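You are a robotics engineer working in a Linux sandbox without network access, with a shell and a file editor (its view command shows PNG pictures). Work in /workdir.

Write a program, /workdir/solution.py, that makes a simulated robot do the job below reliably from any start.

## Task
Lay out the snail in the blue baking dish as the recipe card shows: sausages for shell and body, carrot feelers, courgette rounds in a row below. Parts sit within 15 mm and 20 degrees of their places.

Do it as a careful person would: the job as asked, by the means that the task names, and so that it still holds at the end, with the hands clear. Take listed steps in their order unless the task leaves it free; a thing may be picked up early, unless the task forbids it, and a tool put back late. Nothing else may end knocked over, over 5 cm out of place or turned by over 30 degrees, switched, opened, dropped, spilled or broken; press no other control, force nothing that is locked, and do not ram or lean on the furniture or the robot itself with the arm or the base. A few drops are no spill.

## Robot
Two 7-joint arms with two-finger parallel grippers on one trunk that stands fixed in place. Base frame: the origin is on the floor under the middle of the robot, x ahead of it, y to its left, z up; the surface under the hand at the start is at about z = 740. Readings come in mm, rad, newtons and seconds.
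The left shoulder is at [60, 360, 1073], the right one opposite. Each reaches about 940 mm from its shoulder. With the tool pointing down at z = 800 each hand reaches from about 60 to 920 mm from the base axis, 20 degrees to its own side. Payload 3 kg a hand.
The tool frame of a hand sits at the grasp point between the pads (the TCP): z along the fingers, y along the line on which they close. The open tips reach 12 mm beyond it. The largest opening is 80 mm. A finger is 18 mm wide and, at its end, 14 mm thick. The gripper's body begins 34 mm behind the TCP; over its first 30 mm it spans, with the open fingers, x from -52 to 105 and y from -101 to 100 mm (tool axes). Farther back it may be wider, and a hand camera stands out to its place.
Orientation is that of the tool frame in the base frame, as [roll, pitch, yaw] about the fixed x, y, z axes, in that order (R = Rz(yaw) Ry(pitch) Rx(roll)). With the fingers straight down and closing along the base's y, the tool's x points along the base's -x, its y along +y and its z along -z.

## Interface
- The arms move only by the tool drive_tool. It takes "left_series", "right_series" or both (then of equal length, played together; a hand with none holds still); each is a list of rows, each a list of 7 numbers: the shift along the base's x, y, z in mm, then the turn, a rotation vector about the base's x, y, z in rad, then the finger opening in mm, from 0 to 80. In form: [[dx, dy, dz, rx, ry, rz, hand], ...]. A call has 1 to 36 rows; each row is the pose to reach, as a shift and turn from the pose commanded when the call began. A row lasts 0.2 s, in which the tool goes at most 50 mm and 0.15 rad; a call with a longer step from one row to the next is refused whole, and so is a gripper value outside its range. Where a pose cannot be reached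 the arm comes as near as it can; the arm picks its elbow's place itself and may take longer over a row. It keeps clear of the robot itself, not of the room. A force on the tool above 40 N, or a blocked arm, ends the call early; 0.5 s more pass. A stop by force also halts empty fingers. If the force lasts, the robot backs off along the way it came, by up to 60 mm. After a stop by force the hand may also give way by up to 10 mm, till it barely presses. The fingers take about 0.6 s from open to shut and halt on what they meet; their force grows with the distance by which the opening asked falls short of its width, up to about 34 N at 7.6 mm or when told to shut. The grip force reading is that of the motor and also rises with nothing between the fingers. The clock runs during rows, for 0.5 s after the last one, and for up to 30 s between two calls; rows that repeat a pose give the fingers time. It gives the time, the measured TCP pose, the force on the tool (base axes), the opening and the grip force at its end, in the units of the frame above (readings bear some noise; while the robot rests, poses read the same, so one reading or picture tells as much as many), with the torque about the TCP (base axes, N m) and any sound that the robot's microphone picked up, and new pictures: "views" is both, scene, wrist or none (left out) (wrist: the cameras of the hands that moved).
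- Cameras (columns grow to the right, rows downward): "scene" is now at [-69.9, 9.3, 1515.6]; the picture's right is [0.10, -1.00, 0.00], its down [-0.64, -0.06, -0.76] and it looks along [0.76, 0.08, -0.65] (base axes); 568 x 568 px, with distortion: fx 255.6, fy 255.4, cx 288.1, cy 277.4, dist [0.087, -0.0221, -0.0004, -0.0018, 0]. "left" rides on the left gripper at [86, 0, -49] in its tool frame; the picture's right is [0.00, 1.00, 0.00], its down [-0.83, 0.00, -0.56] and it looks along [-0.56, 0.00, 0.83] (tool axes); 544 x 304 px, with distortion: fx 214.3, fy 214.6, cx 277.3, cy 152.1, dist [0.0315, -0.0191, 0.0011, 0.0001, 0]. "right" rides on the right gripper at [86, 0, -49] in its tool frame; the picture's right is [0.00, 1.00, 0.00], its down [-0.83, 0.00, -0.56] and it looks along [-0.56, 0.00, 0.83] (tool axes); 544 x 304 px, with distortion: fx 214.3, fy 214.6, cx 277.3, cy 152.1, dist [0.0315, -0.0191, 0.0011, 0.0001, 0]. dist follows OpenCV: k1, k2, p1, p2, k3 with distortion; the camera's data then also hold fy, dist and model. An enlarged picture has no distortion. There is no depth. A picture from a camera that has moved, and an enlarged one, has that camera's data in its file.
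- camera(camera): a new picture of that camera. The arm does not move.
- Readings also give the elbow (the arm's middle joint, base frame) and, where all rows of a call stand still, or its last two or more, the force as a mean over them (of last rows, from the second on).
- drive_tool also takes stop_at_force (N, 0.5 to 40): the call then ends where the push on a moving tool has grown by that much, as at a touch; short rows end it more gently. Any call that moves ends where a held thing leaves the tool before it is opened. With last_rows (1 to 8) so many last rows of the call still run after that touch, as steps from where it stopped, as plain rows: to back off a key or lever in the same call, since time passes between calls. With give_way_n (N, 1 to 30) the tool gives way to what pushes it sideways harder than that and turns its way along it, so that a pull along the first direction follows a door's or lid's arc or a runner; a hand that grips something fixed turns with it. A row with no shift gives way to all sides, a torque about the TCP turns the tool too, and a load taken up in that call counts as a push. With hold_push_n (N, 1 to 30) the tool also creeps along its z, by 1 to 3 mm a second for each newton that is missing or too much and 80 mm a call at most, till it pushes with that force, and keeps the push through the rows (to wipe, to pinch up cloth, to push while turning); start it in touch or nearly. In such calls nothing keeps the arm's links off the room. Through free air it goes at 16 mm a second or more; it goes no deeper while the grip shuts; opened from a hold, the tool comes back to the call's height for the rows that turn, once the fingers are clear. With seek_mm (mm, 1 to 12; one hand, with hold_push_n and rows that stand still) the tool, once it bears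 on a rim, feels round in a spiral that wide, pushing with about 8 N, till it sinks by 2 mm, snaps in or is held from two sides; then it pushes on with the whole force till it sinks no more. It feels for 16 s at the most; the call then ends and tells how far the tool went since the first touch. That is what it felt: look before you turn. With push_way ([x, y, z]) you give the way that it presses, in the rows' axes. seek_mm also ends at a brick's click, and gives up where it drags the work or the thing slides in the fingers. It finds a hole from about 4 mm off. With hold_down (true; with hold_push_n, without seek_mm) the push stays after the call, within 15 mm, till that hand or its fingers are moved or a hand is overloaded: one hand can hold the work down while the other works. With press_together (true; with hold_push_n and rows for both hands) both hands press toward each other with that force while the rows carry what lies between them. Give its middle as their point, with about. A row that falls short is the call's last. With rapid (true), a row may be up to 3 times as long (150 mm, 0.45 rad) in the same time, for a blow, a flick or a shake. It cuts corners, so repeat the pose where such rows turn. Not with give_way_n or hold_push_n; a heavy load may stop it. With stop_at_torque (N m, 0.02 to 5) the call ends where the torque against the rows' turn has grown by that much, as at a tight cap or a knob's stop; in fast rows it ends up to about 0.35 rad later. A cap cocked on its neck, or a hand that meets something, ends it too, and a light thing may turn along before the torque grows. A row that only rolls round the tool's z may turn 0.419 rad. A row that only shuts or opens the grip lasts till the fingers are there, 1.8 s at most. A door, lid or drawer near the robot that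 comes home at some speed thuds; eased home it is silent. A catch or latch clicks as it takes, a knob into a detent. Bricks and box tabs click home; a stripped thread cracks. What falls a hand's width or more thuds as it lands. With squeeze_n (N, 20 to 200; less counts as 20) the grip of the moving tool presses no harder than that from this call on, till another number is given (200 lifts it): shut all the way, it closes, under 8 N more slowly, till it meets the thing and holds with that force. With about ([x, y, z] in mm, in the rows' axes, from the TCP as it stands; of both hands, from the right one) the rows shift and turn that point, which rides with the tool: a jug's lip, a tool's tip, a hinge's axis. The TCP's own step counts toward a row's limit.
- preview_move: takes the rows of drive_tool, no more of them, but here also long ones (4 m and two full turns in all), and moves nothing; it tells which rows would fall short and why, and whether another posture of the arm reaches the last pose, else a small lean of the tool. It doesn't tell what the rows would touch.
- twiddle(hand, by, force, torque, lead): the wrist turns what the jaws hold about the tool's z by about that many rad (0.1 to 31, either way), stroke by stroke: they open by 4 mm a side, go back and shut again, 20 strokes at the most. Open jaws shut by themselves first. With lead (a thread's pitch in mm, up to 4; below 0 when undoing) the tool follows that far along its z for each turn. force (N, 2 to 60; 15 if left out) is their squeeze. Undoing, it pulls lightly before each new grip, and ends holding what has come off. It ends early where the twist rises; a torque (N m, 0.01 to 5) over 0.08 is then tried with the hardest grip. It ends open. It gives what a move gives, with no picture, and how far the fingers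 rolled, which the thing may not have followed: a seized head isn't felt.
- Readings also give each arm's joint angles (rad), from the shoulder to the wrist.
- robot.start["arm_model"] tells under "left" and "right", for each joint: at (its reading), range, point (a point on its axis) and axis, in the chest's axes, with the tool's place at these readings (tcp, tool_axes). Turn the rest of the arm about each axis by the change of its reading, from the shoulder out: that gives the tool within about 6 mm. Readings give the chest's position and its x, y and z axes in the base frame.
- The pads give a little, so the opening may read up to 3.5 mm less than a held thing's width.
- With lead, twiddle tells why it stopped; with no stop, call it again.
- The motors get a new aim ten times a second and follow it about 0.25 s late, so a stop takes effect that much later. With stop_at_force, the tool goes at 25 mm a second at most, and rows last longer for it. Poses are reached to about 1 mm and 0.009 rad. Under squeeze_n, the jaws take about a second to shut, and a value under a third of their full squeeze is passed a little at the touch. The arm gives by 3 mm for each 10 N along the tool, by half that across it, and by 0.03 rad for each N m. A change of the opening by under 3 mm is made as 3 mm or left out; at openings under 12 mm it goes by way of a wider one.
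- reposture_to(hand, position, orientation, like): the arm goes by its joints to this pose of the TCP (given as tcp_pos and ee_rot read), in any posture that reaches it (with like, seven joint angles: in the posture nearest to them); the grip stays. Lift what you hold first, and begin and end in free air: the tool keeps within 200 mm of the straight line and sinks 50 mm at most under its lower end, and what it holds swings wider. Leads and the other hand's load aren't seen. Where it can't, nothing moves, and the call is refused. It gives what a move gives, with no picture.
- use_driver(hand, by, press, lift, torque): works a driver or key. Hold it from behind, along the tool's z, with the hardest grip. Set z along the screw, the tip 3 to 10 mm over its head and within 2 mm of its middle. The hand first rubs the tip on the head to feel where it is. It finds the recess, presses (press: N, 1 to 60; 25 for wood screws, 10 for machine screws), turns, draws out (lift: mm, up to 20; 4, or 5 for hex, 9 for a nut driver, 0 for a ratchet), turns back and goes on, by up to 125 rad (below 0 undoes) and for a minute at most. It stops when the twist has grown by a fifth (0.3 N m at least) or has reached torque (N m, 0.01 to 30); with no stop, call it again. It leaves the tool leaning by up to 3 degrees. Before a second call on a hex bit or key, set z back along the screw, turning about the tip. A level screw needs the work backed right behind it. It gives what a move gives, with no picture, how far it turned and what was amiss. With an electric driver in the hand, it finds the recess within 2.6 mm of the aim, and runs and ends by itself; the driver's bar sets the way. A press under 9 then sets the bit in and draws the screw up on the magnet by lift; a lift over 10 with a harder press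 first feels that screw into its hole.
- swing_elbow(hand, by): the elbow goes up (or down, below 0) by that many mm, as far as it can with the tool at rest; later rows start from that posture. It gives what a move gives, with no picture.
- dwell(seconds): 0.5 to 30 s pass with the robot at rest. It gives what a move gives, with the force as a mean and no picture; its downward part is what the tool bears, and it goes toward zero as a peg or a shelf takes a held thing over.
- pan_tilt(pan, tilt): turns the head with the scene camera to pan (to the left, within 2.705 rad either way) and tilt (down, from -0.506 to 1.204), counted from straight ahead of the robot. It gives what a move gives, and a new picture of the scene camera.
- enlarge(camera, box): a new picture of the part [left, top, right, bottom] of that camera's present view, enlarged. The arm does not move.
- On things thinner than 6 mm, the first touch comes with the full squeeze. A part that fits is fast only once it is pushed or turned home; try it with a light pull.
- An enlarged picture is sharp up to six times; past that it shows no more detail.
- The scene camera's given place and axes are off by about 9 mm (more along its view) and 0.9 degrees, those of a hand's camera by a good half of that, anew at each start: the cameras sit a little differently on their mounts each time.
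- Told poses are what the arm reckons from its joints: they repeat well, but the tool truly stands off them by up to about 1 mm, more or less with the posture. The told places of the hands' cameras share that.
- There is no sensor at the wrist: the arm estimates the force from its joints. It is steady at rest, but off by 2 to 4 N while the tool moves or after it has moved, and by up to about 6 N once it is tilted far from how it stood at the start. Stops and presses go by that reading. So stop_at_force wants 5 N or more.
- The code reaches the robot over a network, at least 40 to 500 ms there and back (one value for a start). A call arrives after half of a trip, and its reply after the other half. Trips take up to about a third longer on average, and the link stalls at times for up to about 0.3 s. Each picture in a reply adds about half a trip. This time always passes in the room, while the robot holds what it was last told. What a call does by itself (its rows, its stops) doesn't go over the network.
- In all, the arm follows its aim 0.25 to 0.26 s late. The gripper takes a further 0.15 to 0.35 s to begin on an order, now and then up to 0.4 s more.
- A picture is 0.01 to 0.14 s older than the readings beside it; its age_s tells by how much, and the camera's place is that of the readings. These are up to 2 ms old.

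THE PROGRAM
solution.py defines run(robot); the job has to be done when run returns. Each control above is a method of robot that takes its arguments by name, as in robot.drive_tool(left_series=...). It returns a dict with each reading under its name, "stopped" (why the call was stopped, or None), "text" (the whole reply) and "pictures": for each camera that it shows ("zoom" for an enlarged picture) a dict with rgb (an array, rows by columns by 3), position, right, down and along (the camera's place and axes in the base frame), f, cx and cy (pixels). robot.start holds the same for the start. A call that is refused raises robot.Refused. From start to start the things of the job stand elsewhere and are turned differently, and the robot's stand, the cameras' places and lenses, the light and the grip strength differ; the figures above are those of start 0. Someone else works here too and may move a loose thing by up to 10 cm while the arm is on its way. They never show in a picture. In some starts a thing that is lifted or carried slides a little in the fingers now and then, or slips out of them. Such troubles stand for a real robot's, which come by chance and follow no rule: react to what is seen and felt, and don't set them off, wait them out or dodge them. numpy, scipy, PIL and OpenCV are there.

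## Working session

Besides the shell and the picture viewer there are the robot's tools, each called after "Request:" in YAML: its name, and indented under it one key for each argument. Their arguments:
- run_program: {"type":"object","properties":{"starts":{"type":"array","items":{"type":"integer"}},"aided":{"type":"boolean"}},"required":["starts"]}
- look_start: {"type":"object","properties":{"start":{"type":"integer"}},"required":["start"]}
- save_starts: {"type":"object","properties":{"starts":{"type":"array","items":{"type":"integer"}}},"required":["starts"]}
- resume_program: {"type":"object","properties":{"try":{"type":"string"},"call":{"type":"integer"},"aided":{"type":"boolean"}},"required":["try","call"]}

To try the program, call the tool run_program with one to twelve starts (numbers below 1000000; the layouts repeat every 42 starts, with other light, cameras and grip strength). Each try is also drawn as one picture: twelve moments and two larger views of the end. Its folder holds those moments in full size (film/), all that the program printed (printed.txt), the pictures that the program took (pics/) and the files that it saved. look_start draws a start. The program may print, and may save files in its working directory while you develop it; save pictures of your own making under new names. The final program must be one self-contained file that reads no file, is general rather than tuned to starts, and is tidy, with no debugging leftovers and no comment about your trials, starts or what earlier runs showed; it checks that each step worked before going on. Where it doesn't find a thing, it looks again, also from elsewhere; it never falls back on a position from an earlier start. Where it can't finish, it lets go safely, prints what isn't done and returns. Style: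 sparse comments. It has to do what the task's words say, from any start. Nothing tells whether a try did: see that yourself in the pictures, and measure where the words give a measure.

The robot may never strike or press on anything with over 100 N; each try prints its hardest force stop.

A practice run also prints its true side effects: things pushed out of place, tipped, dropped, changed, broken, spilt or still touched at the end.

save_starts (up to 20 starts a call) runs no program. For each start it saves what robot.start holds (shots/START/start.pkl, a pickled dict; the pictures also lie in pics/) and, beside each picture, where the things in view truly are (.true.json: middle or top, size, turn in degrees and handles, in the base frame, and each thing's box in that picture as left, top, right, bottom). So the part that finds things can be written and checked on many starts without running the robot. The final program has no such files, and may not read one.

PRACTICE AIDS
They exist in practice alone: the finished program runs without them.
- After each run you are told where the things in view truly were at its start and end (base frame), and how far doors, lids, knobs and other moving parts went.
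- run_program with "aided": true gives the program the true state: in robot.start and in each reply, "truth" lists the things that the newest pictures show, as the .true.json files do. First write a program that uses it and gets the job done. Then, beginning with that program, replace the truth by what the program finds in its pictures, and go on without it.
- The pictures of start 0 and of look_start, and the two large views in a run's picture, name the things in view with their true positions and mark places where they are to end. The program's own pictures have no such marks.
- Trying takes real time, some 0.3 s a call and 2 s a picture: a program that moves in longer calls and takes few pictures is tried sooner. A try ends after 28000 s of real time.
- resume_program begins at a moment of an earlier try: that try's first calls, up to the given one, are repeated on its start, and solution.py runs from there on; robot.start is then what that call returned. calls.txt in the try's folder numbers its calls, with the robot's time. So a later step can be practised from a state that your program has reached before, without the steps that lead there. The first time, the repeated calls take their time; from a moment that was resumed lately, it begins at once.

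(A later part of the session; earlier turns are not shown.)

```bash
cd /workdir && cat build.sh && wc -l src/*.py && cat src/a_geom.py src/c_arm.py
```

```text
#!/bin/sh
cat src/[a-d]_*.py > lib.py
cat src/[a-e]_*.py src/z_dev.py > solution.py
python -m pyflakes solution.py 2>/dev/null; python -c "import solution"
  331 src/a_geom.py
  422 src/b_vision.py
  144 src/c_arm.py
   17 src/collect.py
  295 src/d_plan.py
  399 src/e_job.py
   54 src/z_dev.py
 1662 total
"""Lay out the sausage snail of the recipe card in the blue baking dish. Lengths are in mm."""
import copy

import cv2
import numpy as np
from scipy.ndimage import binary_fill_holes, map_coordinates, uniform_filter1d
from scipy.spatial.transform import Rotation

TABLE_Z, BOARD_Z, FLOOR_Z, RIM_Z = 740.0, 752.0, 758.0, 792.0
UP = np.array([0.0, 0.0, 1.0])
DOWN = np.diag([-1.0, 1.0, -1.0])
TIP = 12.4

# The card's view from above, step by step: kind, middle (right of and above the dish's middle), turn in degrees.
RECIPE = [
    [("round", x, -95.3, 0) for x in (150, 100, 50, 0, -50, -100, -150)],
    [("horseshoe", -64.0, 17.8, 90), ("tight", -24.0, 34.8, -90), ("long", -85.1, 63.1, 45),
     ("long", -85.2, -27.5, 135), ("short", -4.4, 69.8, -45), ("short", -4.4, -0.5, -135)],
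    [("straight", 12.5, -52.6, 0), ("straight", 85.5, -12.0, 68), ("carrot", 86.0, 71.6, 108),
     ("carrot", 137.3, 61.5, 50)],
]


# ---------------------------------------------------------------- geometry

def norm(a):
    return np.linalg.norm(a, axis=-1)


def unit(a):
    return a / (norm(a)[..., None] + 1e-12)


def dot(a, b):
    return (a * b).sum(-1)


def rot(vector):
    vector = np.array(vector, float)
    return Rotation.from_rotvec(vector.reshape(-1, 3)).as_matrix().reshape(*vector.shape, 3)


def inverse(matrix):
    return np.swapaxes(matrix, -1, -2)


def turned(matrix, vector):
    return (matrix @ vector[..., None])[..., 0]


def rotvec(matrix):
    return Rotation.from_matrix(matrix).as_rotvec()


def rot_z(angle):
    return rot(np.multiply.outer(angle, UP))


def wrap(angle):
    return (angle + np.pi) % (2 * np.pi) - np.pi


def swing(a, b):
    """The shortest turn from direction a to direction b, as a rotation vector."""
    axis = np.cross(a, b)
    return unit(axis) * np.arctan2(norm(axis), dot(a, b))[..., None]


def rect_distance(points, hx, hy, corner=0.0):
    x, y = abs(points[..., 0]) - hx + corner, abs(points[..., 1]) - hy + corner
    return np.hypot(np.maximum(x, 0), np.maximum(y, 0)) + np.minimum(np.maximum(x, y), 0) - corner


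def extrude(flat, height):
    return np.hypot(np.maximum(flat, 0), np.maximum(height, 0)) + np.minimum(np.maximum(flat, height), 0)


def rect_loop(hx, hy, corner, step):
    """Points round a rounded rectangle, and their outward normals."""
    points, normals = [], []
    for i, signs in enumerate([(1, 1, 0), (-1, 1, 0), (-1, -1, 0), (1, -1, 0)]):
        centre = np.array([hx - corner, hy - corner, 0]) * signs
        for a in (i + np.linspace(0, 1, 7 if corner else 2)) * np.pi / 2:
            normals.append(np.array([np.cos(a), np.sin(a), 0]))
            points.append(centre + corner * normals[-1])
        start, normal, length = points[-1], normals[-1], 2 * ((hy if i % 2 else hx) - corner)
        for s in np.linspace(0, length, int(length / step) + 2)[1:-1]:
            points.append(start + s * np.cross(UP, normal))
            normals.append(normal)
    return np.array(points), np.array(normals)


def facing(normals, outward):
    return normals * np.where(dot(normals, outward) < 0, -1, 1)[:, None]


class Tube:
    """A sausage: an arc along x that bulges toward +y, with round ends."""
    colour, radius, half_height = "meat", 9.3, 9.0

    def __init__(self, bend, half_length):
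        self.bend, self.half_length, self.half_angle = bend, half_length, half_length / bend
        self.hub = -bend * (1 + np.cos(self.half_angle)) / 2
        self.beads, self.tangents = self.spine(np.linspace(-half_length, half_length, 15))
        self.bead_radius = self.radius
        ball = unit(np.array([(x, y, z) for x in (-1, 0, 1) for y in (-1, 0, 1) for z in (-1, 0, 1) if x or y or z]))
        self.skin = (self.beads[:, None] + ball * [self.radius, self.radius, self.half_height]).reshape(-1, 3)
        self.skin = self.skin[self.distance(self.skin) > -0.6]

    def spine(self, s):
        a = np.asarray(s) / self.bend
        return (np.stack([self.bend * np.sin(a), self.hub + self.bend * np.cos(a), 0 * a], -1),
                np.stack([np.cos(a), -np.sin(a), 0 * a], -1))

    def distance(self, points):
        x, y = points[..., 0], points[..., 1] - self.hub
        a = np.clip(np.arctan2(x, y), -self.half_angle, self.half_angle)
        return np.sqrt((x - self.bend * np.sin(a)) ** 2 + (y - self.bend * np.cos(a)) ** 2
                       + points[..., 2] ** 2) - self.radius

    def grips(self):
        """Places to grip, the directions along the pads there, and their costs."""
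        if self.bend < 25:
            return np.array([self.beads[7], self.beads[0] * (0, 1, 0)]), np.eye(3)[:2], np.array([0, 0.8])
        s = np.linspace(-1, 1, 13)
        return *self.spine(s * (self.half_length - 3)), 0.4 * s ** 2 + 0.8 * s ** 6

    def extent(self, centre, along, across):
        """From where to where the part reaches across a grip, between the pads."""
        beads = self.spine(np.linspace(-1, 1, 61) * self.half_length)[0] - centre[:, None]
        square = self.radius ** 2 - np.maximum(abs(dot(beads, along[:, None])) - 9, 0) ** 2
        middle, half = dot(beads, across[:, None]), np.where(square > 0, np.sqrt(abs(square)), -np.inf)
        return (middle - half).min(1), (middle + half).max(1)

    def outline(self, eye):
        sight = unit(self.beads - eye)
        side = unit(np.cross(self.tangents, sight))
        centres, normals = [self.beads, self.beads], [side, -side]
        a = np.linspace(0, np.pi, 9)[1:-1, None]
        for i, way in ((0, -1), (-1, 1)):
            centres.append(np.tile(self.beads[i], (len(a), 1)))
            normals.append(np.cos(a) * side[i] + way * np.sin(a) * np.cross(sight[i], side[i]))
        normals = np.vstack(normals)
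        points = np.vstack(centres) + self.radius * normals
        free = norm(np.cross(self.beads - eye, unit(points - eye)[:, None])).min(1) > self.radius - 0.4
        free[1::2] &= norm(points[1::2] - (0, self.hub, 0)) > 15
        return points[free], normals[free]


class Slab:
    """An upright prism on a rounded rectangle."""

    def __init__(self, colour, hx, hy, corner, half_height, step=5.0):
        self.colour, self.size, self.half_height = colour, (hx, hy, corner), half_height
        self.loop, self.normals = rect_loop(hx, hy, corner, step)
        self.skin = np.vstack([self.loop + z * half_height * UP for z in (-1, 0, 1)])
        self.beads, self.bead_radius = (self.loop - 0.8 * half_height * self.normals)[::2], 1.25 * half_height

    def distance(self, points):
        return extrude(rect_distance(points, *self.size), abs(points[..., 2]) - self.half_height)

    def grips(self):
        if self.size[2]:
            return np.zeros((12, 3)), rot_z(np.arange(12) * np.pi / 12)[..., 0], np.zeros(12)
        centres = np.vstack([np.outer(np.arange(-18, 19, 6), (1, 0, 0)), np.outer((-6, -3, 0, 3, 6), (0, 1, 0))])
        return centres, np.eye(3)[[0] * 7 + [1] * 5], norm(centres / (18, 6, 1)) ** 2 + np.repeat((0, 0.6), (7, 5))

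    def extent(self, centre, along, across):
        reach = dot(self.skin - centre[:, None], across[:, None])
        return reach.min(1), reach.max(1)

    def outline(self, eye):
        front = dot(self.loop - eye, self.normals) < 0
        points, normals = [], []
        for way in (1, -1):
            edge = self.loop + way * self.half_height * UP
            shown = front != (way * eye[2] > self.half_height)
            across = unit(np.cross(np.cross(UP, self.normals), edge - eye))
            points.append(edge[shown])
            normals.append(facing(across, self.normals + way * UP)[shown])
        flip = front != np.roll(front, 1)
        for z in (-0.5, 0, 0.5):
            edge = (self.loop + np.roll(self.loop, 1, 0))[flip] / 2 + z * self.half_height * UP
            points.append(edge)
            normals.append(facing(unit(np.cross(UP, edge - eye)), edge))
        return np.vstack(points), np.vstack(normals)


class Dish:
    """Its origin is the middle of the rim."""
    colour, size, half_height = "blue", (135.0, 190.0, 25.0), RIM_Z - 2.5 - BOARD_Z

    def __init__(self):
        self.loop, self.normals = rect_loop(*self.size, 12.0)

    def distance(self, points):
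        flat, z = rect_distance(points, *self.size), points[..., 2]
        return np.minimum(extrude(abs(flat + 0.5) - 3.5, z - 2.5), extrude(flat, z + RIM_Z - 2.5 - FLOOR_Z))

    def outline(self, eye):
        sight = unit(self.loop - eye)
        normals = facing(unit(np.cross(np.cross(UP, self.normals), sight)), self.normals)
        shown = dot(sight, self.normals) > -0.12
        return (self.loop + 2.5 * normals)[shown], normals[shown]


SHAPES = {
    "long": Tube(71.0, 44.2), "short": Tube(54.3, 31.0), "horseshoe": Tube(37.0, 46.8), "tight": Tube(20.2, 19.4),
    "straight": Tube(1e4, 38.2), "carrot": Slab("orange", 25, 6.5, 0, 6.5), "round": Slab("green", 18, 18, 18, 7),
    "board": Slab("white", 170, 430, 0, 6, 20.0), "dish": Dish(),
}
PERIOD = {"round": np.pi / 12, "straight": np.pi, "carrot": np.pi}


class Body:
    def __init__(self, kind, p=(0, 0, 0), R=np.eye(3)):
        self.kind, self.shape = kind, SHAPES[kind]
        self.p, self.R = np.array(p, float), R
        self.flat, self.known, self.views, self.searches, self.relays = True, False, [], 0, 0

    def moved(self, p, R):
        other = copy.copy(self)
        other.p, other.R = np.array(p, float), R
        return other

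    def local(self, points):
        return (points - self.p) @ self.R

    def world(self, points):
        return points @ self.R.T + self.p

    def distance(self, points):
        return self.shape.distance(self.local(points))

    @property
    def yaw(self):
        return np.arctan2(self.R[1, 0], self.R[0, 0])

    @property
    def tilt(self):
        return np.arccos(min(abs(self.R[2, 2]), 1.0))

    def face_up(self):
        """Of the poses that look alike, take the one with z uppermost."""
        if self.kind == "straight":
            y = unit(np.cross(UP, self.R[:, 0]))
            self.R = np.column_stack([self.R[:, 0], y, np.cross(self.R[:, 0], y)])
        elif self.kind == "carrot":
            self.R = max((self.R @ rot([k * np.pi / 2, 0, 0]) for k in range(4)), key=lambda R: R[2, 2])
        elif self.R[2, 2] < 0:
            self.R = self.R @ DOWN

    def offset(self, other):
        """How far apart two poses of a part are, in mm and rad."""
        period = PERIOD.get(self.kind, 2 * np.pi)
        turn = abs((self.yaw - other.yaw + period / 2) % period - period / 2)
        return norm(self.p - other.p), 0.0 if self.kind == "round" else turn


class World:
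    """The table with the board, the dish, the card that leans behind them, and the parts."""
    CARD_FOOT, CARD_MIDDLE, CARD_HALF, CARD_LEAN = 198.0, 17.0, 218.0, 0.34

    def __init__(self, x, y, yaw):
        self.dish = Body("dish", (x, y, RIM_Z - 2.5), rot_z(yaw))
        self.board = Body("board", (x, y, BOARD_Z - 6), rot_z(yaw))
        self.parts = [Body(slot[0]) for step in RECIPE for slot in step]

    def goal(self, slot):
        kind, right, above, turn = slot
        p = self.dish.world(np.array([above, -right, 0.0]))
        p[2] = FLOOR_Z + SHAPES[kind].half_height
        return Body(kind, p, rot_z(self.dish.yaw + np.radians(turn - 90)))

    def level(self, points):
        on_board = rect_distance(self.board.local(points), *self.board.shape.size) < 0
        in_dish = rect_distance(self.dish.local(points), *Dish.size) < 0
        return np.where(in_dish, FLOOR_Z, np.where(on_board, BOARD_Z, TABLE_Z))

    def behind_card(self, local):
        return (local[..., 0] - self.CARD_FOOT - self.CARD_LEAN * (local[..., 2] + 6)) / np.hypot(1, self.CARD_LEAN)

    def card_distance(self, points):
        local = self.board.local(points)
        return extrude(-self.behind_card(local), abs(local[..., 1] - self.CARD_MIDDLE) - self.CARD_HALF) - 3

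    def fixed_distance(self, points):
        return np.minimum.reduce([points[..., 2] - TABLE_Z, self.board.distance(points), self.dish.distance(points),
                                  self.card_distance(points)])

    def others(self, skip=None):
        return [part for part in self.parts if part.known and part is not skip]

    def part_distance(self, points, skip=None):
        result = np.full(points.shape[:-1], 60.0)
        x, y = np.ascontiguousarray(points[..., 0]), np.ascontiguousarray(points[..., 1])
        low = points[..., 2] < 815
        for part in self.others(skip):
            near = low & (abs(x - part.p[0]) < 85) & (abs(y - part.p[1]) < 85)
            result[near] = np.minimum(result[near], part.distance(points[near]))
        return result

    def distance(self, points, skip=None):
        return np.minimum(self.fixed_distance(points), self.part_distance(points, skip))

    def hidden(self, eye, points):
        """Whether the board's edge, the dish's wall or the card stands between the eye and the points."""
        def sight_at(z):
            return points + (eye - points) * ((z - points[:, 2]) / (eye[2] - points[:, 2]))[:, None]
        board = (points[:, 2] < BOARD_Z - 0.5) & (self.board.distance(sight_at(BOARD_Z)) < 1)
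        foot, rim = (rect_distance(self.dish.local(q), *Dish.size) for q in (points, sight_at(RIM_Z)))
        wall = (points[:, 2] < RIM_Z - 8) & ((foot * rim < 0) | (abs(rim) < 6))
        a, b = self.board.local(points), self.board.local(eye)
        depth_a, depth_b = self.behind_card(a), self.behind_card(b)
        crossing = a[:, 1] + (b[1] - a[:, 1]) * depth_a / np.maximum(depth_a - depth_b, 1e-6)
        return board | wall | ((depth_a > 0) & (abs(crossing - self.CARD_MIDDLE) < self.CARD_HALF))


def finger_points(opening):
    """The outline of both fingers in the tool frame: a block at the tip, flaring out toward the hand."""
    one = [(x, y, z) for x in (-9, -3, 3, 9) for y, z in
           ((0, TIP), (7, TIP), (14, TIP), (14, 7), (14, 2), (14, -3), (17.5, -9), (21, -15), (24.5, -21), (29, -29))]
    one = np.array(one + [(x, 0, 5) for x in (-9, 9)], float)
    one = one + np.multiply.outer(np.asarray(opening) / 2, (0, 1, 0))[..., None, :]
    return np.concatenate([one, one * (1, -1, 1)], -2)


HAND_POINTS = np.vstack([rect_loop(30, 101, 0, 16)[0] - 34 * UP, rect_loop(52, 101, 0, 40)[0] - 62 * UP,
                         rect_loop(20, 23, 0, 16)[0] + (86, 0, -36), rect_loop(24, 23, 0, 30)[0] + (94, 0, -70),
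                         rect_loop(11, 60, 0, 16)[0] + (-41, 0, -40)]
                        + [rect_loop(60, 60, 60, 99)[0][::4] - z * UP for z in (130, 200, 260)])


# ---------------------------------------------------------------- arms

class Mishap(Exception):
    """A step went wrong; the job looks again and retries."""


def tool_frame(yaw, lean=(0, 0, 0)):
    return rot(lean) @ rot_z(yaw) @ DOWN


def carried(points, p, R):
    """Points of the tool frame, in the base frame for each of the tool's poses."""
    return points @ inverse(R) + p[..., None, :]


class Arm:
    def __init__(self, robot, name, side):
        self.robot, self.name, self.side, self.camera = robot, name, side, Camera()
        self.shoulder = np.array(robot.start["chest position"]) + (60, 360 * side, 0)
        self.rest = np.array([480.0, 560.0 * side, 1020.0])
        self.read(robot.start)
        self.aim_p, self.aim_R, self.grip = self.p, self.R, 80.0
        self.load, self.hold, self.view, self.tangled = None, None, None, False

    def read(self, reply):
        self.p = np.array(reply[self.name + "_tcp_pos"], float)
        self.R = Rotation.from_euler("xyz", reply[self.name + "_ee_rot"]).as_matrix()
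        self.opening = float(reply[self.name + "_opening"])

    def angles(self, p, R):
        """The tool's lean, its yaw, and how far that is from the middle of the wrist's range."""
        lean, way = swing(-UP, R[..., 2]), p - self.shoulder
        level = rot(-lean) @ R
        middle = np.arctan2(way[..., 1], way[..., 0]) - 0.98 * self.side
        twist = wrap(np.arctan2(-level[..., 1, 0], -level[..., 0, 0]) - middle)
        return lean, middle + twist, twist

    def slack(self, p, R):
        """How far a pose is inside the limits of the arm's stretch and of the wrist's roll."""
        way = p - 207 * R[..., 2] - self.shoulder
        stretch = np.hypot(dot(way, R[..., 2]), norm(np.cross(way, R[..., 2])) - 88)
        return np.minimum(719.4 - stretch, 150 * (2.58 - abs(self.angles(p, R)[2])))

    def path(self, *poses):
        """Rows, as places and orientations, on straight lines from the first pose through the others."""
        keys = [np.r_[p, np.hstack(self.angles(p, R)[:2])] for p, R in poses]
        rows = [keys[0][None]]
        for a, b in zip(keys, keys[1:]):
            count = max(norm(b[:3] - a[:3]) / 34, (norm(b[3:6] - a[3:6]) + abs(b[6] - a[6])) / 0.11)
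            rows.append(np.linspace(a, b, int(count + 0.99) + 1)[1:])
        rows = np.vstack(rows)
        return rows[:, :3], tool_frame(rows[:, 6], rows[:, 3:6])

    def follow(self, places, frames, look=False, **options):
        """Drive through the rows; gives the reason of an early stop, or None."""
        rows = list(zip(places, frames))
        gripping = not self.load and abs(self.opening - self.grip) > 3 and len(rows) > 1
        rows = rows[1:] + rows[-1:] * max(1, gripping * (7 - len(rows)))
        while rows:
            base_p = self.aim_p + 0.3 * (self.p - self.aim_p)
            base_R = rot(0.3 * rotvec(self.R @ self.aim_R.T)) @ self.aim_R
            series = []
            while rows and len(series) < 36 and not (series and norm(np.array(series[-1][3:6])) > 2.3):
                self.aim_p, self.aim_R = rows.pop(0)
                series.append(np.r_[self.aim_p - base_p, rotvec(self.aim_R @ base_R.T), self.grip].tolist())
            views = "wrist" if look and not rows else "none"
            reply = self.robot.drive_tool(**{self.name + "_series": series}, views=views, **options)
            self.read(reply)
            if reply["stopped"] or not self.at(self.aim_p, self.aim_R):
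                self.aim_p, self.aim_R, self.tangled = self.p, self.R, not reply["stopped"]
                return reply["stopped"] or "it fell short"
        if look:
            self.see(reply)
        return None

    def see(self, reply=None):
        if self.name not in (reply or {}).get("pictures", {}):
            reply = self.robot.camera(camera=self.name)
        self.view = View(reply["pictures"][self.name], self.camera, (self.p, self.R, self.opening))
        return self.view

    def move(self, *poses, **options):
        return self.follow(*self.path((self.aim_p, self.aim_R), *poses), **options)

        self.grip = float(np.clip(opening, 0, 80))
        for _ in range(3):
            before = self.opening
            self.move(squeeze_n=20)
            if abs(self.opening - self.grip) < 2 or abs(self.opening - before) < 0.5 or not self.grip:
                break

    def at(self, p, R):
        return norm(self.p - p) < 7 and norm(rotvec(self.R @ R.T)) < 0.07

    def outline(self):
        """Points on the hand and on what it holds, in the tool frame."""
        load = [carried(self.load.shape.skin, self.hold.held_p[0], self.hold.held_R[0])] if self.load else []
        return np.vstack([HAND_POINTS, finger_points(max(self.grip, self.opening)), *load])

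    def travel(self, world, p, R, look=False):
        """Go to the pose above the dish's rim and clear of the card."""
        outline, routes = self.outline(), []

        def lifted(places, frames):
            lowest = carried(outline, places, frames)[..., 2].min(-1)
            return places + np.multiply.outer(np.maximum(RIM_Z + 12 - lowest, 0), UP), frames

        start, end = lifted(self.aim_p, self.aim_R), lifted(p, R)
        for pull in (0, 40, 90, 150, 220):
            vias = [(q - (pull, 0, 0), frame) for q, frame in (start, end)]
            legs = self.path((self.aim_p, self.aim_R), start), lifted(*self.path(start, *vias, end)), self.path(end, (p, R))
            places, frames = (np.concatenate([leg[k][i > 0:] for i, leg in enumerate(legs)]) for k in (0, 1))
            room = world.card_distance(carried(outline, places, frames)).min(-1)
            margin = min(room.min() - min(room[0], room[-1], 20), self.slack(places, frames)[1:].min(initial=0))
            routes.append((min(margin, -1), places, frames))
            if margin >= -1:
                break
        stop = self.follow(*max(routes, key=lambda route: route[0])[1:], look=look)
        if stop:
            raise Mishap(f"the {self.name} hand didn't get there: {stop}")

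    def untangle(self, world):
        """Rise, and take up the first posture again at the place of rest."""
        try:
            self.travel(world, self.rest, DOWN)
        except Mishap:
            self.move((np.array([*self.p[:2], self.rest[2]]), self.R))
        self.tangled = False
        self.read(self.robot.reposture_to(hand=self.name, position=self.rest.tolist(), orientation=[np.pi, 0.0, np.pi],
                                          like=list(self.robot.start[self.name + "_joint angles"])))
        self.aim_p, self.aim_R = self.p, self.R

    def look(self, world, p, turn=0.0, lean=0.0):
        """A view from that place or a nearer one; turn and outward lean count from the way from the shoulder."""
        way = unit((p - self.shoulder) * (1, 1, 0))
        R = tool_frame(np.arctan2(way[1], way[0]) + self.side * np.clip(turn, -3.2, 1.3), lean * np.cross(way, UP))
        for p in p - np.arange(0, norm((p - self.shoulder)[:2]) - 340, 10)[:, None] * way:
            if self.slack(p, R) > 15 and world.card_distance(carried(self.outline(), p, R)).min() > 20:
                break
        self.travel(world, p, R, look=True)
        return self.view
```

```bash
cd /workdir && cat src/d_plan.py
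```

```text
# ---------------------------------------------------------------- planning

BARRED = 1e3
PP = [0.7, 5, 25]
RELEASE, HOVER = 4.0, 50.0
SKEWS = np.radians([-42, -21, 0, 21, 42])


class Options:
    """Candidates, as named arrays of one length."""

    def __init__(self, **fields):
        vars(self).update(fields)

    def __len__(self):
        return self.cost.size

    def __getitem__(self, index):
        return Options(**{name: value[index] for name, value in vars(self).items()})

    def best(self, count=None):
        order = np.argsort(self.cost, kind="stable")
        return self[order[self.cost[order] < BARRED][:count]]

    def distinct(self, *keys):
        """The first candidate of each group whose keys round to the same numbers."""
        return self[np.sort(np.unique(np.column_stack(keys).round() + 0.0, axis=0, return_index=True)[1])]


def product(*lists):
    return [grid.ravel() for grid in np.meshgrid(*lists, indexing="ij")]


def cramp(room, comfort, least, scale):
    """A cost that grows as the room falls under what is comfortable, and bars less than the least."""
    return (np.maximum(comfort - room, 0) / scale) ** 2 + 3 * BARRED * (room < least)


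def headroom(world, points):
    return (points[..., 2] - world.level(points)).min(-1)


def finger_cost(world, p, R, opening, skip, least=1.2):
    points = carried(finger_points(opening), p, R)
    return (cramp(world.distance(points + 3 * UP, skip).min(-1), 5.0, least, 2.0)
            + cramp(headroom(world, points), 1.8, 0.6, 1.5))


def hand_cost(world, p, R, skip=None):
    return cramp(world.distance(carried(HAND_POINTS, p, R), skip).min(-1), 12, 4, 7)


def arm_cost(arm, p, R):
    return cramp(arm.slack(p, R), 25, 5, 18) + 2.5 * np.arccos(np.minimum(-R[..., 2, 2], 1)) ** 2


def grasps(world, part, skews=(0.0,)):
    """Tool poses that grip the part, with its pose in the tool frame (held_p, held_R) once the pads have squared it."""
    centre, along, cost = part.shape.grips()
    i, roll, skew = product(np.arange(len(cost)), np.radians([0, -6, 6, -12, 12]), skews)
    centre, along, cost = centre[i], along[i], cost[i] + 8 * roll ** 2 + 3 * abs(skew) + 6 * skew ** 2
    squared, pivot = rot_z(skew) @ part.R, part.world(centre)
    tangent, face = turned(squared, along), turned(squared, np.cross(UP, along))
    y = turned(rot(roll[:, None] * tangent), unit(np.cross(UP, tangent)))
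    low, high = part.shape.extent(centre, along, turned(inverse(squared), y))
    first, last = part.shape.extent(centre, tangent @ part.R, y @ part.R)
    width, spread, middle = high - low, last - first, pivot + (first + last)[:, None] / 2 * y
    place = middle - (low + high)[:, None] / 2 * y - turned(squared, centre)
    tube = isinstance(part.shape, Tube)
    settling = swing(facing(face, y), y) * (not tube)
    jammed = (width > 26) | (world.distance(carried(part.shape.skin[::3], place + 2 * UP, squared), part).min(-1) < -2)
    cost = cost + 8 * norm(settling) ** 2 + BARRED * (norm(settling) > np.where(width < 25, 0.8, 0.3))
    cost = cost + BARRED * (jammed & (skew != 0))

    i, pitch = product(np.flatnonzero(cost < BARRED), np.radians(np.arange(-42, 43, 7)))
    z = turned(rot(pitch[:, None] * y[i]), unit(y[i] * y[i, 2:] - UP))
    R = np.stack([np.cross(y[i], z), y[i], z], -1)
    depth, gap = product([6.5, 4.5, 3, 1.5, 0, -1.5], [7, 4.5, 2.5])
    p = middle[i, None] + (depth - TIP)[:, None] * z[:, None]
    opening, slant = spread[i, None] + 2 * gap, abs(dot(z, tangent[i]))[:, None]
    bite = depth * np.sqrt(1 - slant ** 2) + 5 * slant if tube else depth + 2.5 + 0 * slant
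    cost = (cost[i, None] + cramp(bite, 6.5, 1, 3.2) + cramp(gap, 7, 0, 4)
            + finger_cost(world, p, R[:, None], opening, part))
    pick = np.arange(len(i)), cost.argmin(1)
    found = Options(p=p[pick], R=R, opening=opening[pick], cost=cost[pick], width=width[i], along=along[i], skew=skew[i],
                    held_p=place[i] - p[pick], held_R=(rot(settling) @ squared)[i]).best()
    found = found[np.tile(np.arange(len(found)), 2)]
    found.R[:len(found) // 2] *= (-1, -1, 1)
    found.cost = found.cost + hand_cost(world, found.p, found.R)
    found.held_p, found.held_R = turned(inverse(found.R), found.held_p), inverse(found.R) @ found.held_R
    return found.best()


def resting(world, shape, p, R, held_p, held_R, opening):
    """The tool's places lifted or lowered till the part, or else a fingertip, is down; and the fall that is left."""
    part = headroom(world, carried(shape.skin[::2], p + turned(R, held_p), R @ held_R))
    down = np.minimum(part, headroom(world, carried(finger_points(opening), p, R)) - 1.0)
    return p - down[..., None] * UP, part - down


def layings(world, arm, part, goal, options, shifts, count):
    """The best tool poses (to_p, to_R) that lay the part at the goal, shifted a little where room is short."""
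    i, turn = product(np.arange(len(options)), np.arange(0, 6.28, PERIOD.get(part.kind, 7)))
    options = options[i]
    options.to_R = rot_z(turn) @ goal.R @ inverse(options.held_R)
    options.to_p = goal.p - turned(options.to_R, options.held_p)
    options.cost = options.cost + arm_cost(arm, options.to_p, options.to_R)
    options = options.best()
    options = options.distinct(options.to_R.reshape(-1, 9) * 14, (options.to_p - goal.p) / 2)[:count]
    options.to_p, fall = resting(world, part.shape, options.to_p, options.to_R, options.held_p, options.held_R,
                                 options.width + RELEASE)
    options.cost = options.cost + cramp(-fall, -1, -7, 3) + hand_cost(world, options.to_p, options.to_R, part)
    options = options.best()
    skin = goal.world(part.shape.skin) + shifts[:, None]
    room = world.part_distance(skin, part).min(-1)
    cost = (finger_cost(world, options.to_p[:, None] + shifts, options.to_R[:, None], options.width[:, None] + RELEASE,
                        part, -1.5) + (norm(shifts) / 4.5) ** 2 + cramp(room, 3.5, -0.5, 2))
    options.to_p, options.cost = options.to_p + shifts[cost.argmin(1)], options.cost + cost.min(1)
    return options.best()


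def disc(radius, step):
    x, y = product(*[np.arange(-radius, radius + 0.1, step)] * 2)
    points = np.stack([x, y, 0 * x], -1)
    return points[norm(points) < radius + step / 2]


def levelled(options, share):
    """Tool orientations at yaw 0 that close level and level the part by that share; and the cost of the rest."""
    tangent = turned(options.held_R, options.along)
    pitch = wrap(2 * np.arctan2(tangent[:, 2], tangent[:, 0])) / 2
    return DOWN @ rot(np.outer(share * pitch, (0, 1, 0))), 3 * (1 - share) * abs(pitch)


def relay_cost(part, options):
    """What it adds to a grasp's cost to set the part down on an open surface."""
    costs = []
    for share in (1.0, 0.5):
        R, cost = levelled(options, share)
        bottom = carried(part.shape.skin[::2], turned(R, options.held_p), R @ options.held_R)[..., 2].min(-1)
        hand, finger = ((points @ inverse(R))[..., 2].min(-1) - bottom for points in (HAND_POINTS, finger_points(20)))
        costs.append(cost + cramp(hand, 14, 6, 7) + cramp(finger, 0, -6, 3) + 1.5 * np.arccos(-R[:, 2, 2]) ** 2)
    return np.minimum(*costs)


def relays(world, arm, part, grasp, taker, goal):
    """Tool poses that set the held part down in the open, where the taker's arm gets it easily."""
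    x, y = product(np.arange(-140, 141, 20), np.arange(-400, 401, 20))
    spots = world.board.world(np.stack([x, y, 0 * x], -1))
    spots[:, 2] = world.level(spots) + part.shape.half_height
    spots = spots[world.distance(spots + 60 * UP) > 25]
    i, yaw, share = product(np.arange(len(spots)), np.arange(12) * np.pi / 6, [1.0, 0.5, 0.0])
    options = grasp[np.zeros(len(i), int)]
    R, slanting = levelled(options, share)
    R = options.to_R = rot_z(yaw) @ R
    p = options.to_p = spots[i] - turned(R, options.held_p)
    slots = np.array([world.goal(slot).p for step in RECIPE for slot in step])
    options.cost = (arm_cost(arm, p, R) + cramp(-norm((spots - taker.shoulder)[:, :2]), -740, -np.inf, 35)[i]
                    + cramp(world.part_distance(spots, part), 55, 12, 30)[i] + 0.002 * norm(p - arm.p)
                    + cramp(norm(spots[:, None] - slots).min(1), 50 if goal else 90, 0, 50 if goal else 30)[i]
                    + 0.1 * norm(rotvec(R @ arm.R.T)) + slanting)
    options = options.best(2500)
    options.to_p, fall = resting(world, part.shape, options.to_p, options.to_R, options.held_p, options.held_R, grasp.width)
    p, R = options.to_p, options.to_R
    skin = carried(part.shape.skin[::2], p + turned(R, options.held_p), R @ options.held_R)
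    edge = -rect_distance(world.board.local(skin), *world.board.shape.size).max(-1)
    wall = abs(rect_distance(world.dish.local(skin), *Dish.size)).min(-1) - 4
    room = np.minimum.reduce([world.part_distance(skin, part).min(-1), wall - 6, edge + 12])
    options.cost = (options.cost + cramp(room, 28, 4, 12) + BARRED * (edge < 0) + cramp(-fall, -1, -12, 3)
                    + hand_cost(world, p, R, part) + finger_cost(world, p, R, grasp.width + 14, part))
    return options.best()


def slope(distance, points):
    return unit(np.stack([distance(points + e) - distance(points - e) for e in 0.5 * np.eye(3)], -1))


def pushed(world, part, options):
    """Where the part ends after each stroke, sliding along the board's edge; and whether it jams or meets something."""
    p, yaw, room = np.tile(part.p, (len(options), 1)), np.zeros(len(options)), np.inf
    skin, spread = part.shape.skin[::3] @ part.R.T, (PP[0] * norm(part.shape.skin).max()) ** 2
    low = skin[part.p[2] + skin[:, 2] < BOARD_Z + 0.5] * (world.level(part.p) == TABLE_Z)
    tips, each = carried(finger_points(0), options.touch, options.R), np.arange(len(options))
    contact, across = options.contact - part.p, np.cross(UP, options.way)
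    stiction = PP[1] + PP[2] * slope(part.distance, options.contact)[:, 2] ** 2

    def shove(lever, way, depth, stiction=0.0):
        arm = np.cross(lever, way)[:, 2]
        torque = (arm - np.clip(0.85 * arm, -stiction, stiction)) / spread
        push = depth / (1 + arm * torque)
        p[:], yaw[:] = p + push[:, None] * way, yaw + push * torque

    def edge(points):
        return rect_distance(world.board.local(points), *world.board.shape.size)

    for step, share in enumerate(np.arange(1, 49) / 48):
        moved = share * options.stroke[:, None] * options.way
        for way in (options.way, across):
            lever = turned(rot_z(yaw), contact)
            shove(lever, way, dot(options.contact + moved - p - lever, way), stiction)
        points = (tips + (moved - p)[:, None]) @ rot_z(yaw)
        gaps = part.distance(points + part.p)
        point = points[each, gaps.argmin(1)]
        normal = unit(slope(part.distance, point + part.p) * (1, 1, 0))
        shove(turned(rot_z(yaw), point), -turned(rot_z(yaw), normal), np.maximum(-gaps.min(1), 0), stiction)
        if low.any():
            points = carried(low, p, rot_z(yaw))
            point = points[each, edge(points).argmin(1)]
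            shove(point - p, slope(edge, point), np.maximum(-edge(point), 0))
        if step % 16 == 15:
            room = np.minimum(room, world.distance(carried(skin, p + UP, rot_z(yaw)), part).min(-1))
    lag = norm(options.contact + moved - p - turned(rot_z(yaw), contact))
    blocked = (room < -3) | (lag > 2.5) | (world.level(p) != world.level(part.p)) | (abs(yaw) > 1.5)
    return np.array([part.moved(q, R @ part.R) for q, R in zip(p, rot_z(yaw))]), blocked


def strokes(world, arm, part):
    """Level strokes of the shut fingers, from p to to_p, that meet the part squarely and touch nothing else."""
    def pose_cost(p, R):
        return hand_cost(world, p, R) + arm_cost(arm, p, R) + finger_cost(world, p, R, 0, part)

    aims, tips = part.world(np.unique(part.shape.grips()[0], axis=0)[::2]), finger_points(0)
    outward = unit((part.p - arm.shoulder) * (1, 1, 0))
    i, heading, yaw, lean, depth, beyond = product(np.arange(len(aims)), np.arange(12) * np.pi / 6, np.arange(8) * np.pi / 4,
                                                   [0, 0.2, 0.35, 0.5, 0.62], [-4.8, 0, 3, part.shape.half_height - 2], [0, 18])
    R = tool_frame(yaw, np.outer(lean, np.cross(outward, UP)))
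    p = aims[i] - TIP * R[..., 2] + np.outer(beyond * lean, outward)
    p[:, 2] = aims[i, 2] - depth - (tips @ inverse(R))[..., 2].min(-1)
    options = Options(p=p, R=R, way=rot_z(world.board.yaw + heading)[..., 0],
                      cost=arm_cost(arm, p, R) + BARRED * (beyond > 60 * lean)).best(12000)
    options.p = options.p - 56 * options.way
    for _ in range(9):
        points = carried(tips, options.p, options.R)
        gaps = part.distance(points)
        options.p = options.p + gaps.min(-1)[:, None] * options.way
    weights = np.exp(gaps.min(-1, keepdims=True) - gaps)
    options.contact = turned(inverse(points), weights) / weights.sum(-1, keepdims=True)
    normal = slope(part.distance, options.contact)
    options.cost = (options.cost + BARRED * (abs(gaps.min(-1)) > 1) + cramp(-normal[:, 2], -0.3, -0.85, 0.3)
                    + cramp(-dot(unit(normal * (1, 1, 0)), options.way), 0.9, 0.6, 0.15))
    options = options.best()
    options.p, options.touch = options.p - 6 * options.way, options.p
    options.cost = options.cost + pose_cost(options.p, options.R) / 2
    options = options.best()
    options = options.distinct(options.contact[:, :2] / 10, options.way * 10, options.R[:, 2, 2] * 30)
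    i, stroke = product(np.arange(len(options)), [12, 22, 34, 48, 70, 100])
    options = options[i]
    options.stroke, options.to_p = stroke, options.touch + stroke[:, None] * options.way
    costs = [pose_cost(options.p + share * (options.to_p - options.p), options.R) for share in (0.25, 0.5, 0.75, 1)]
    options.cost = options.cost + np.max(costs, 0) / 2
    options = options.best()
    return options.distinct(options.contact[:, :2] / 10, options.way * 10, options.stroke)


def awkwardness(world, arm, part):
    """A quick measure of how cramped and how far out the part's best grip is."""
    centres, along, _ = part.shape.grips()
    low, high = part.shape.extent(centres, along, np.cross(UP, along))
    p, R = part.world(centres) + 9 * UP, tool_frame(part.yaw + np.arctan2(along[:, 1], along[:, 0]))
    way = (p - arm.shoulder) * (1, 1, 0)
    far = np.maximum(norm(way) - 800, 0) / (14 + 44 * dot(unit(way), R[..., 0]) ** 4)
    return (np.minimum(finger_cost(world, p, R, high - low + 10, part), 20) + far ** 2).min()


def freeing_cost(world, arm, part):
    """The cost of taking the part up and setting it down in the open."""
    options = grasps(world, part, SKEWS)
    options.cost = options.cost + arm_cost(arm, options.p, options.R)
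    options = options.best()
    return (options.cost + relay_cost(part, options)).min() if options else BARRED


def nudge_plan(world, arm, part):
    """The cheapest run of up to four strokes that frees the part: its cost with the grasp, and its first stroke."""
    world = copy.copy(world)
    world.parts = world.others(part)
    beam, best = [(0.0, None, part)], (BARRED, None)
    for _ in range(4):
        nodes = []
        for effort, first, body in beam:
            options = strokes(world, arm, body)
            if options:
                options.result, blocked = pushed(world, body, options)
                nodes += [(effort + 0.5 + 0.3 * stroke.cost + stroke.stroke / 60, first or stroke, stroke.result)
                          for stroke in options[~blocked]]
        beam = []
        for effort, first, body in sorted(nodes, key=lambda node: node[0] + awkwardness(world, arm, node[2])):
            if len(beam) < 12 and all(np.dot(body.offset(node[2]), (1, 50)) > 10 for node in beam):
                beam.append((effort, first, body))
                best = min(best, (effort + freeing_cost(world, arm, body), first), key=lambda pair: pair[0])
        if best[0] < min([node[0] for node in beam], default=BARRED) + 4:
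            break
    return best
```

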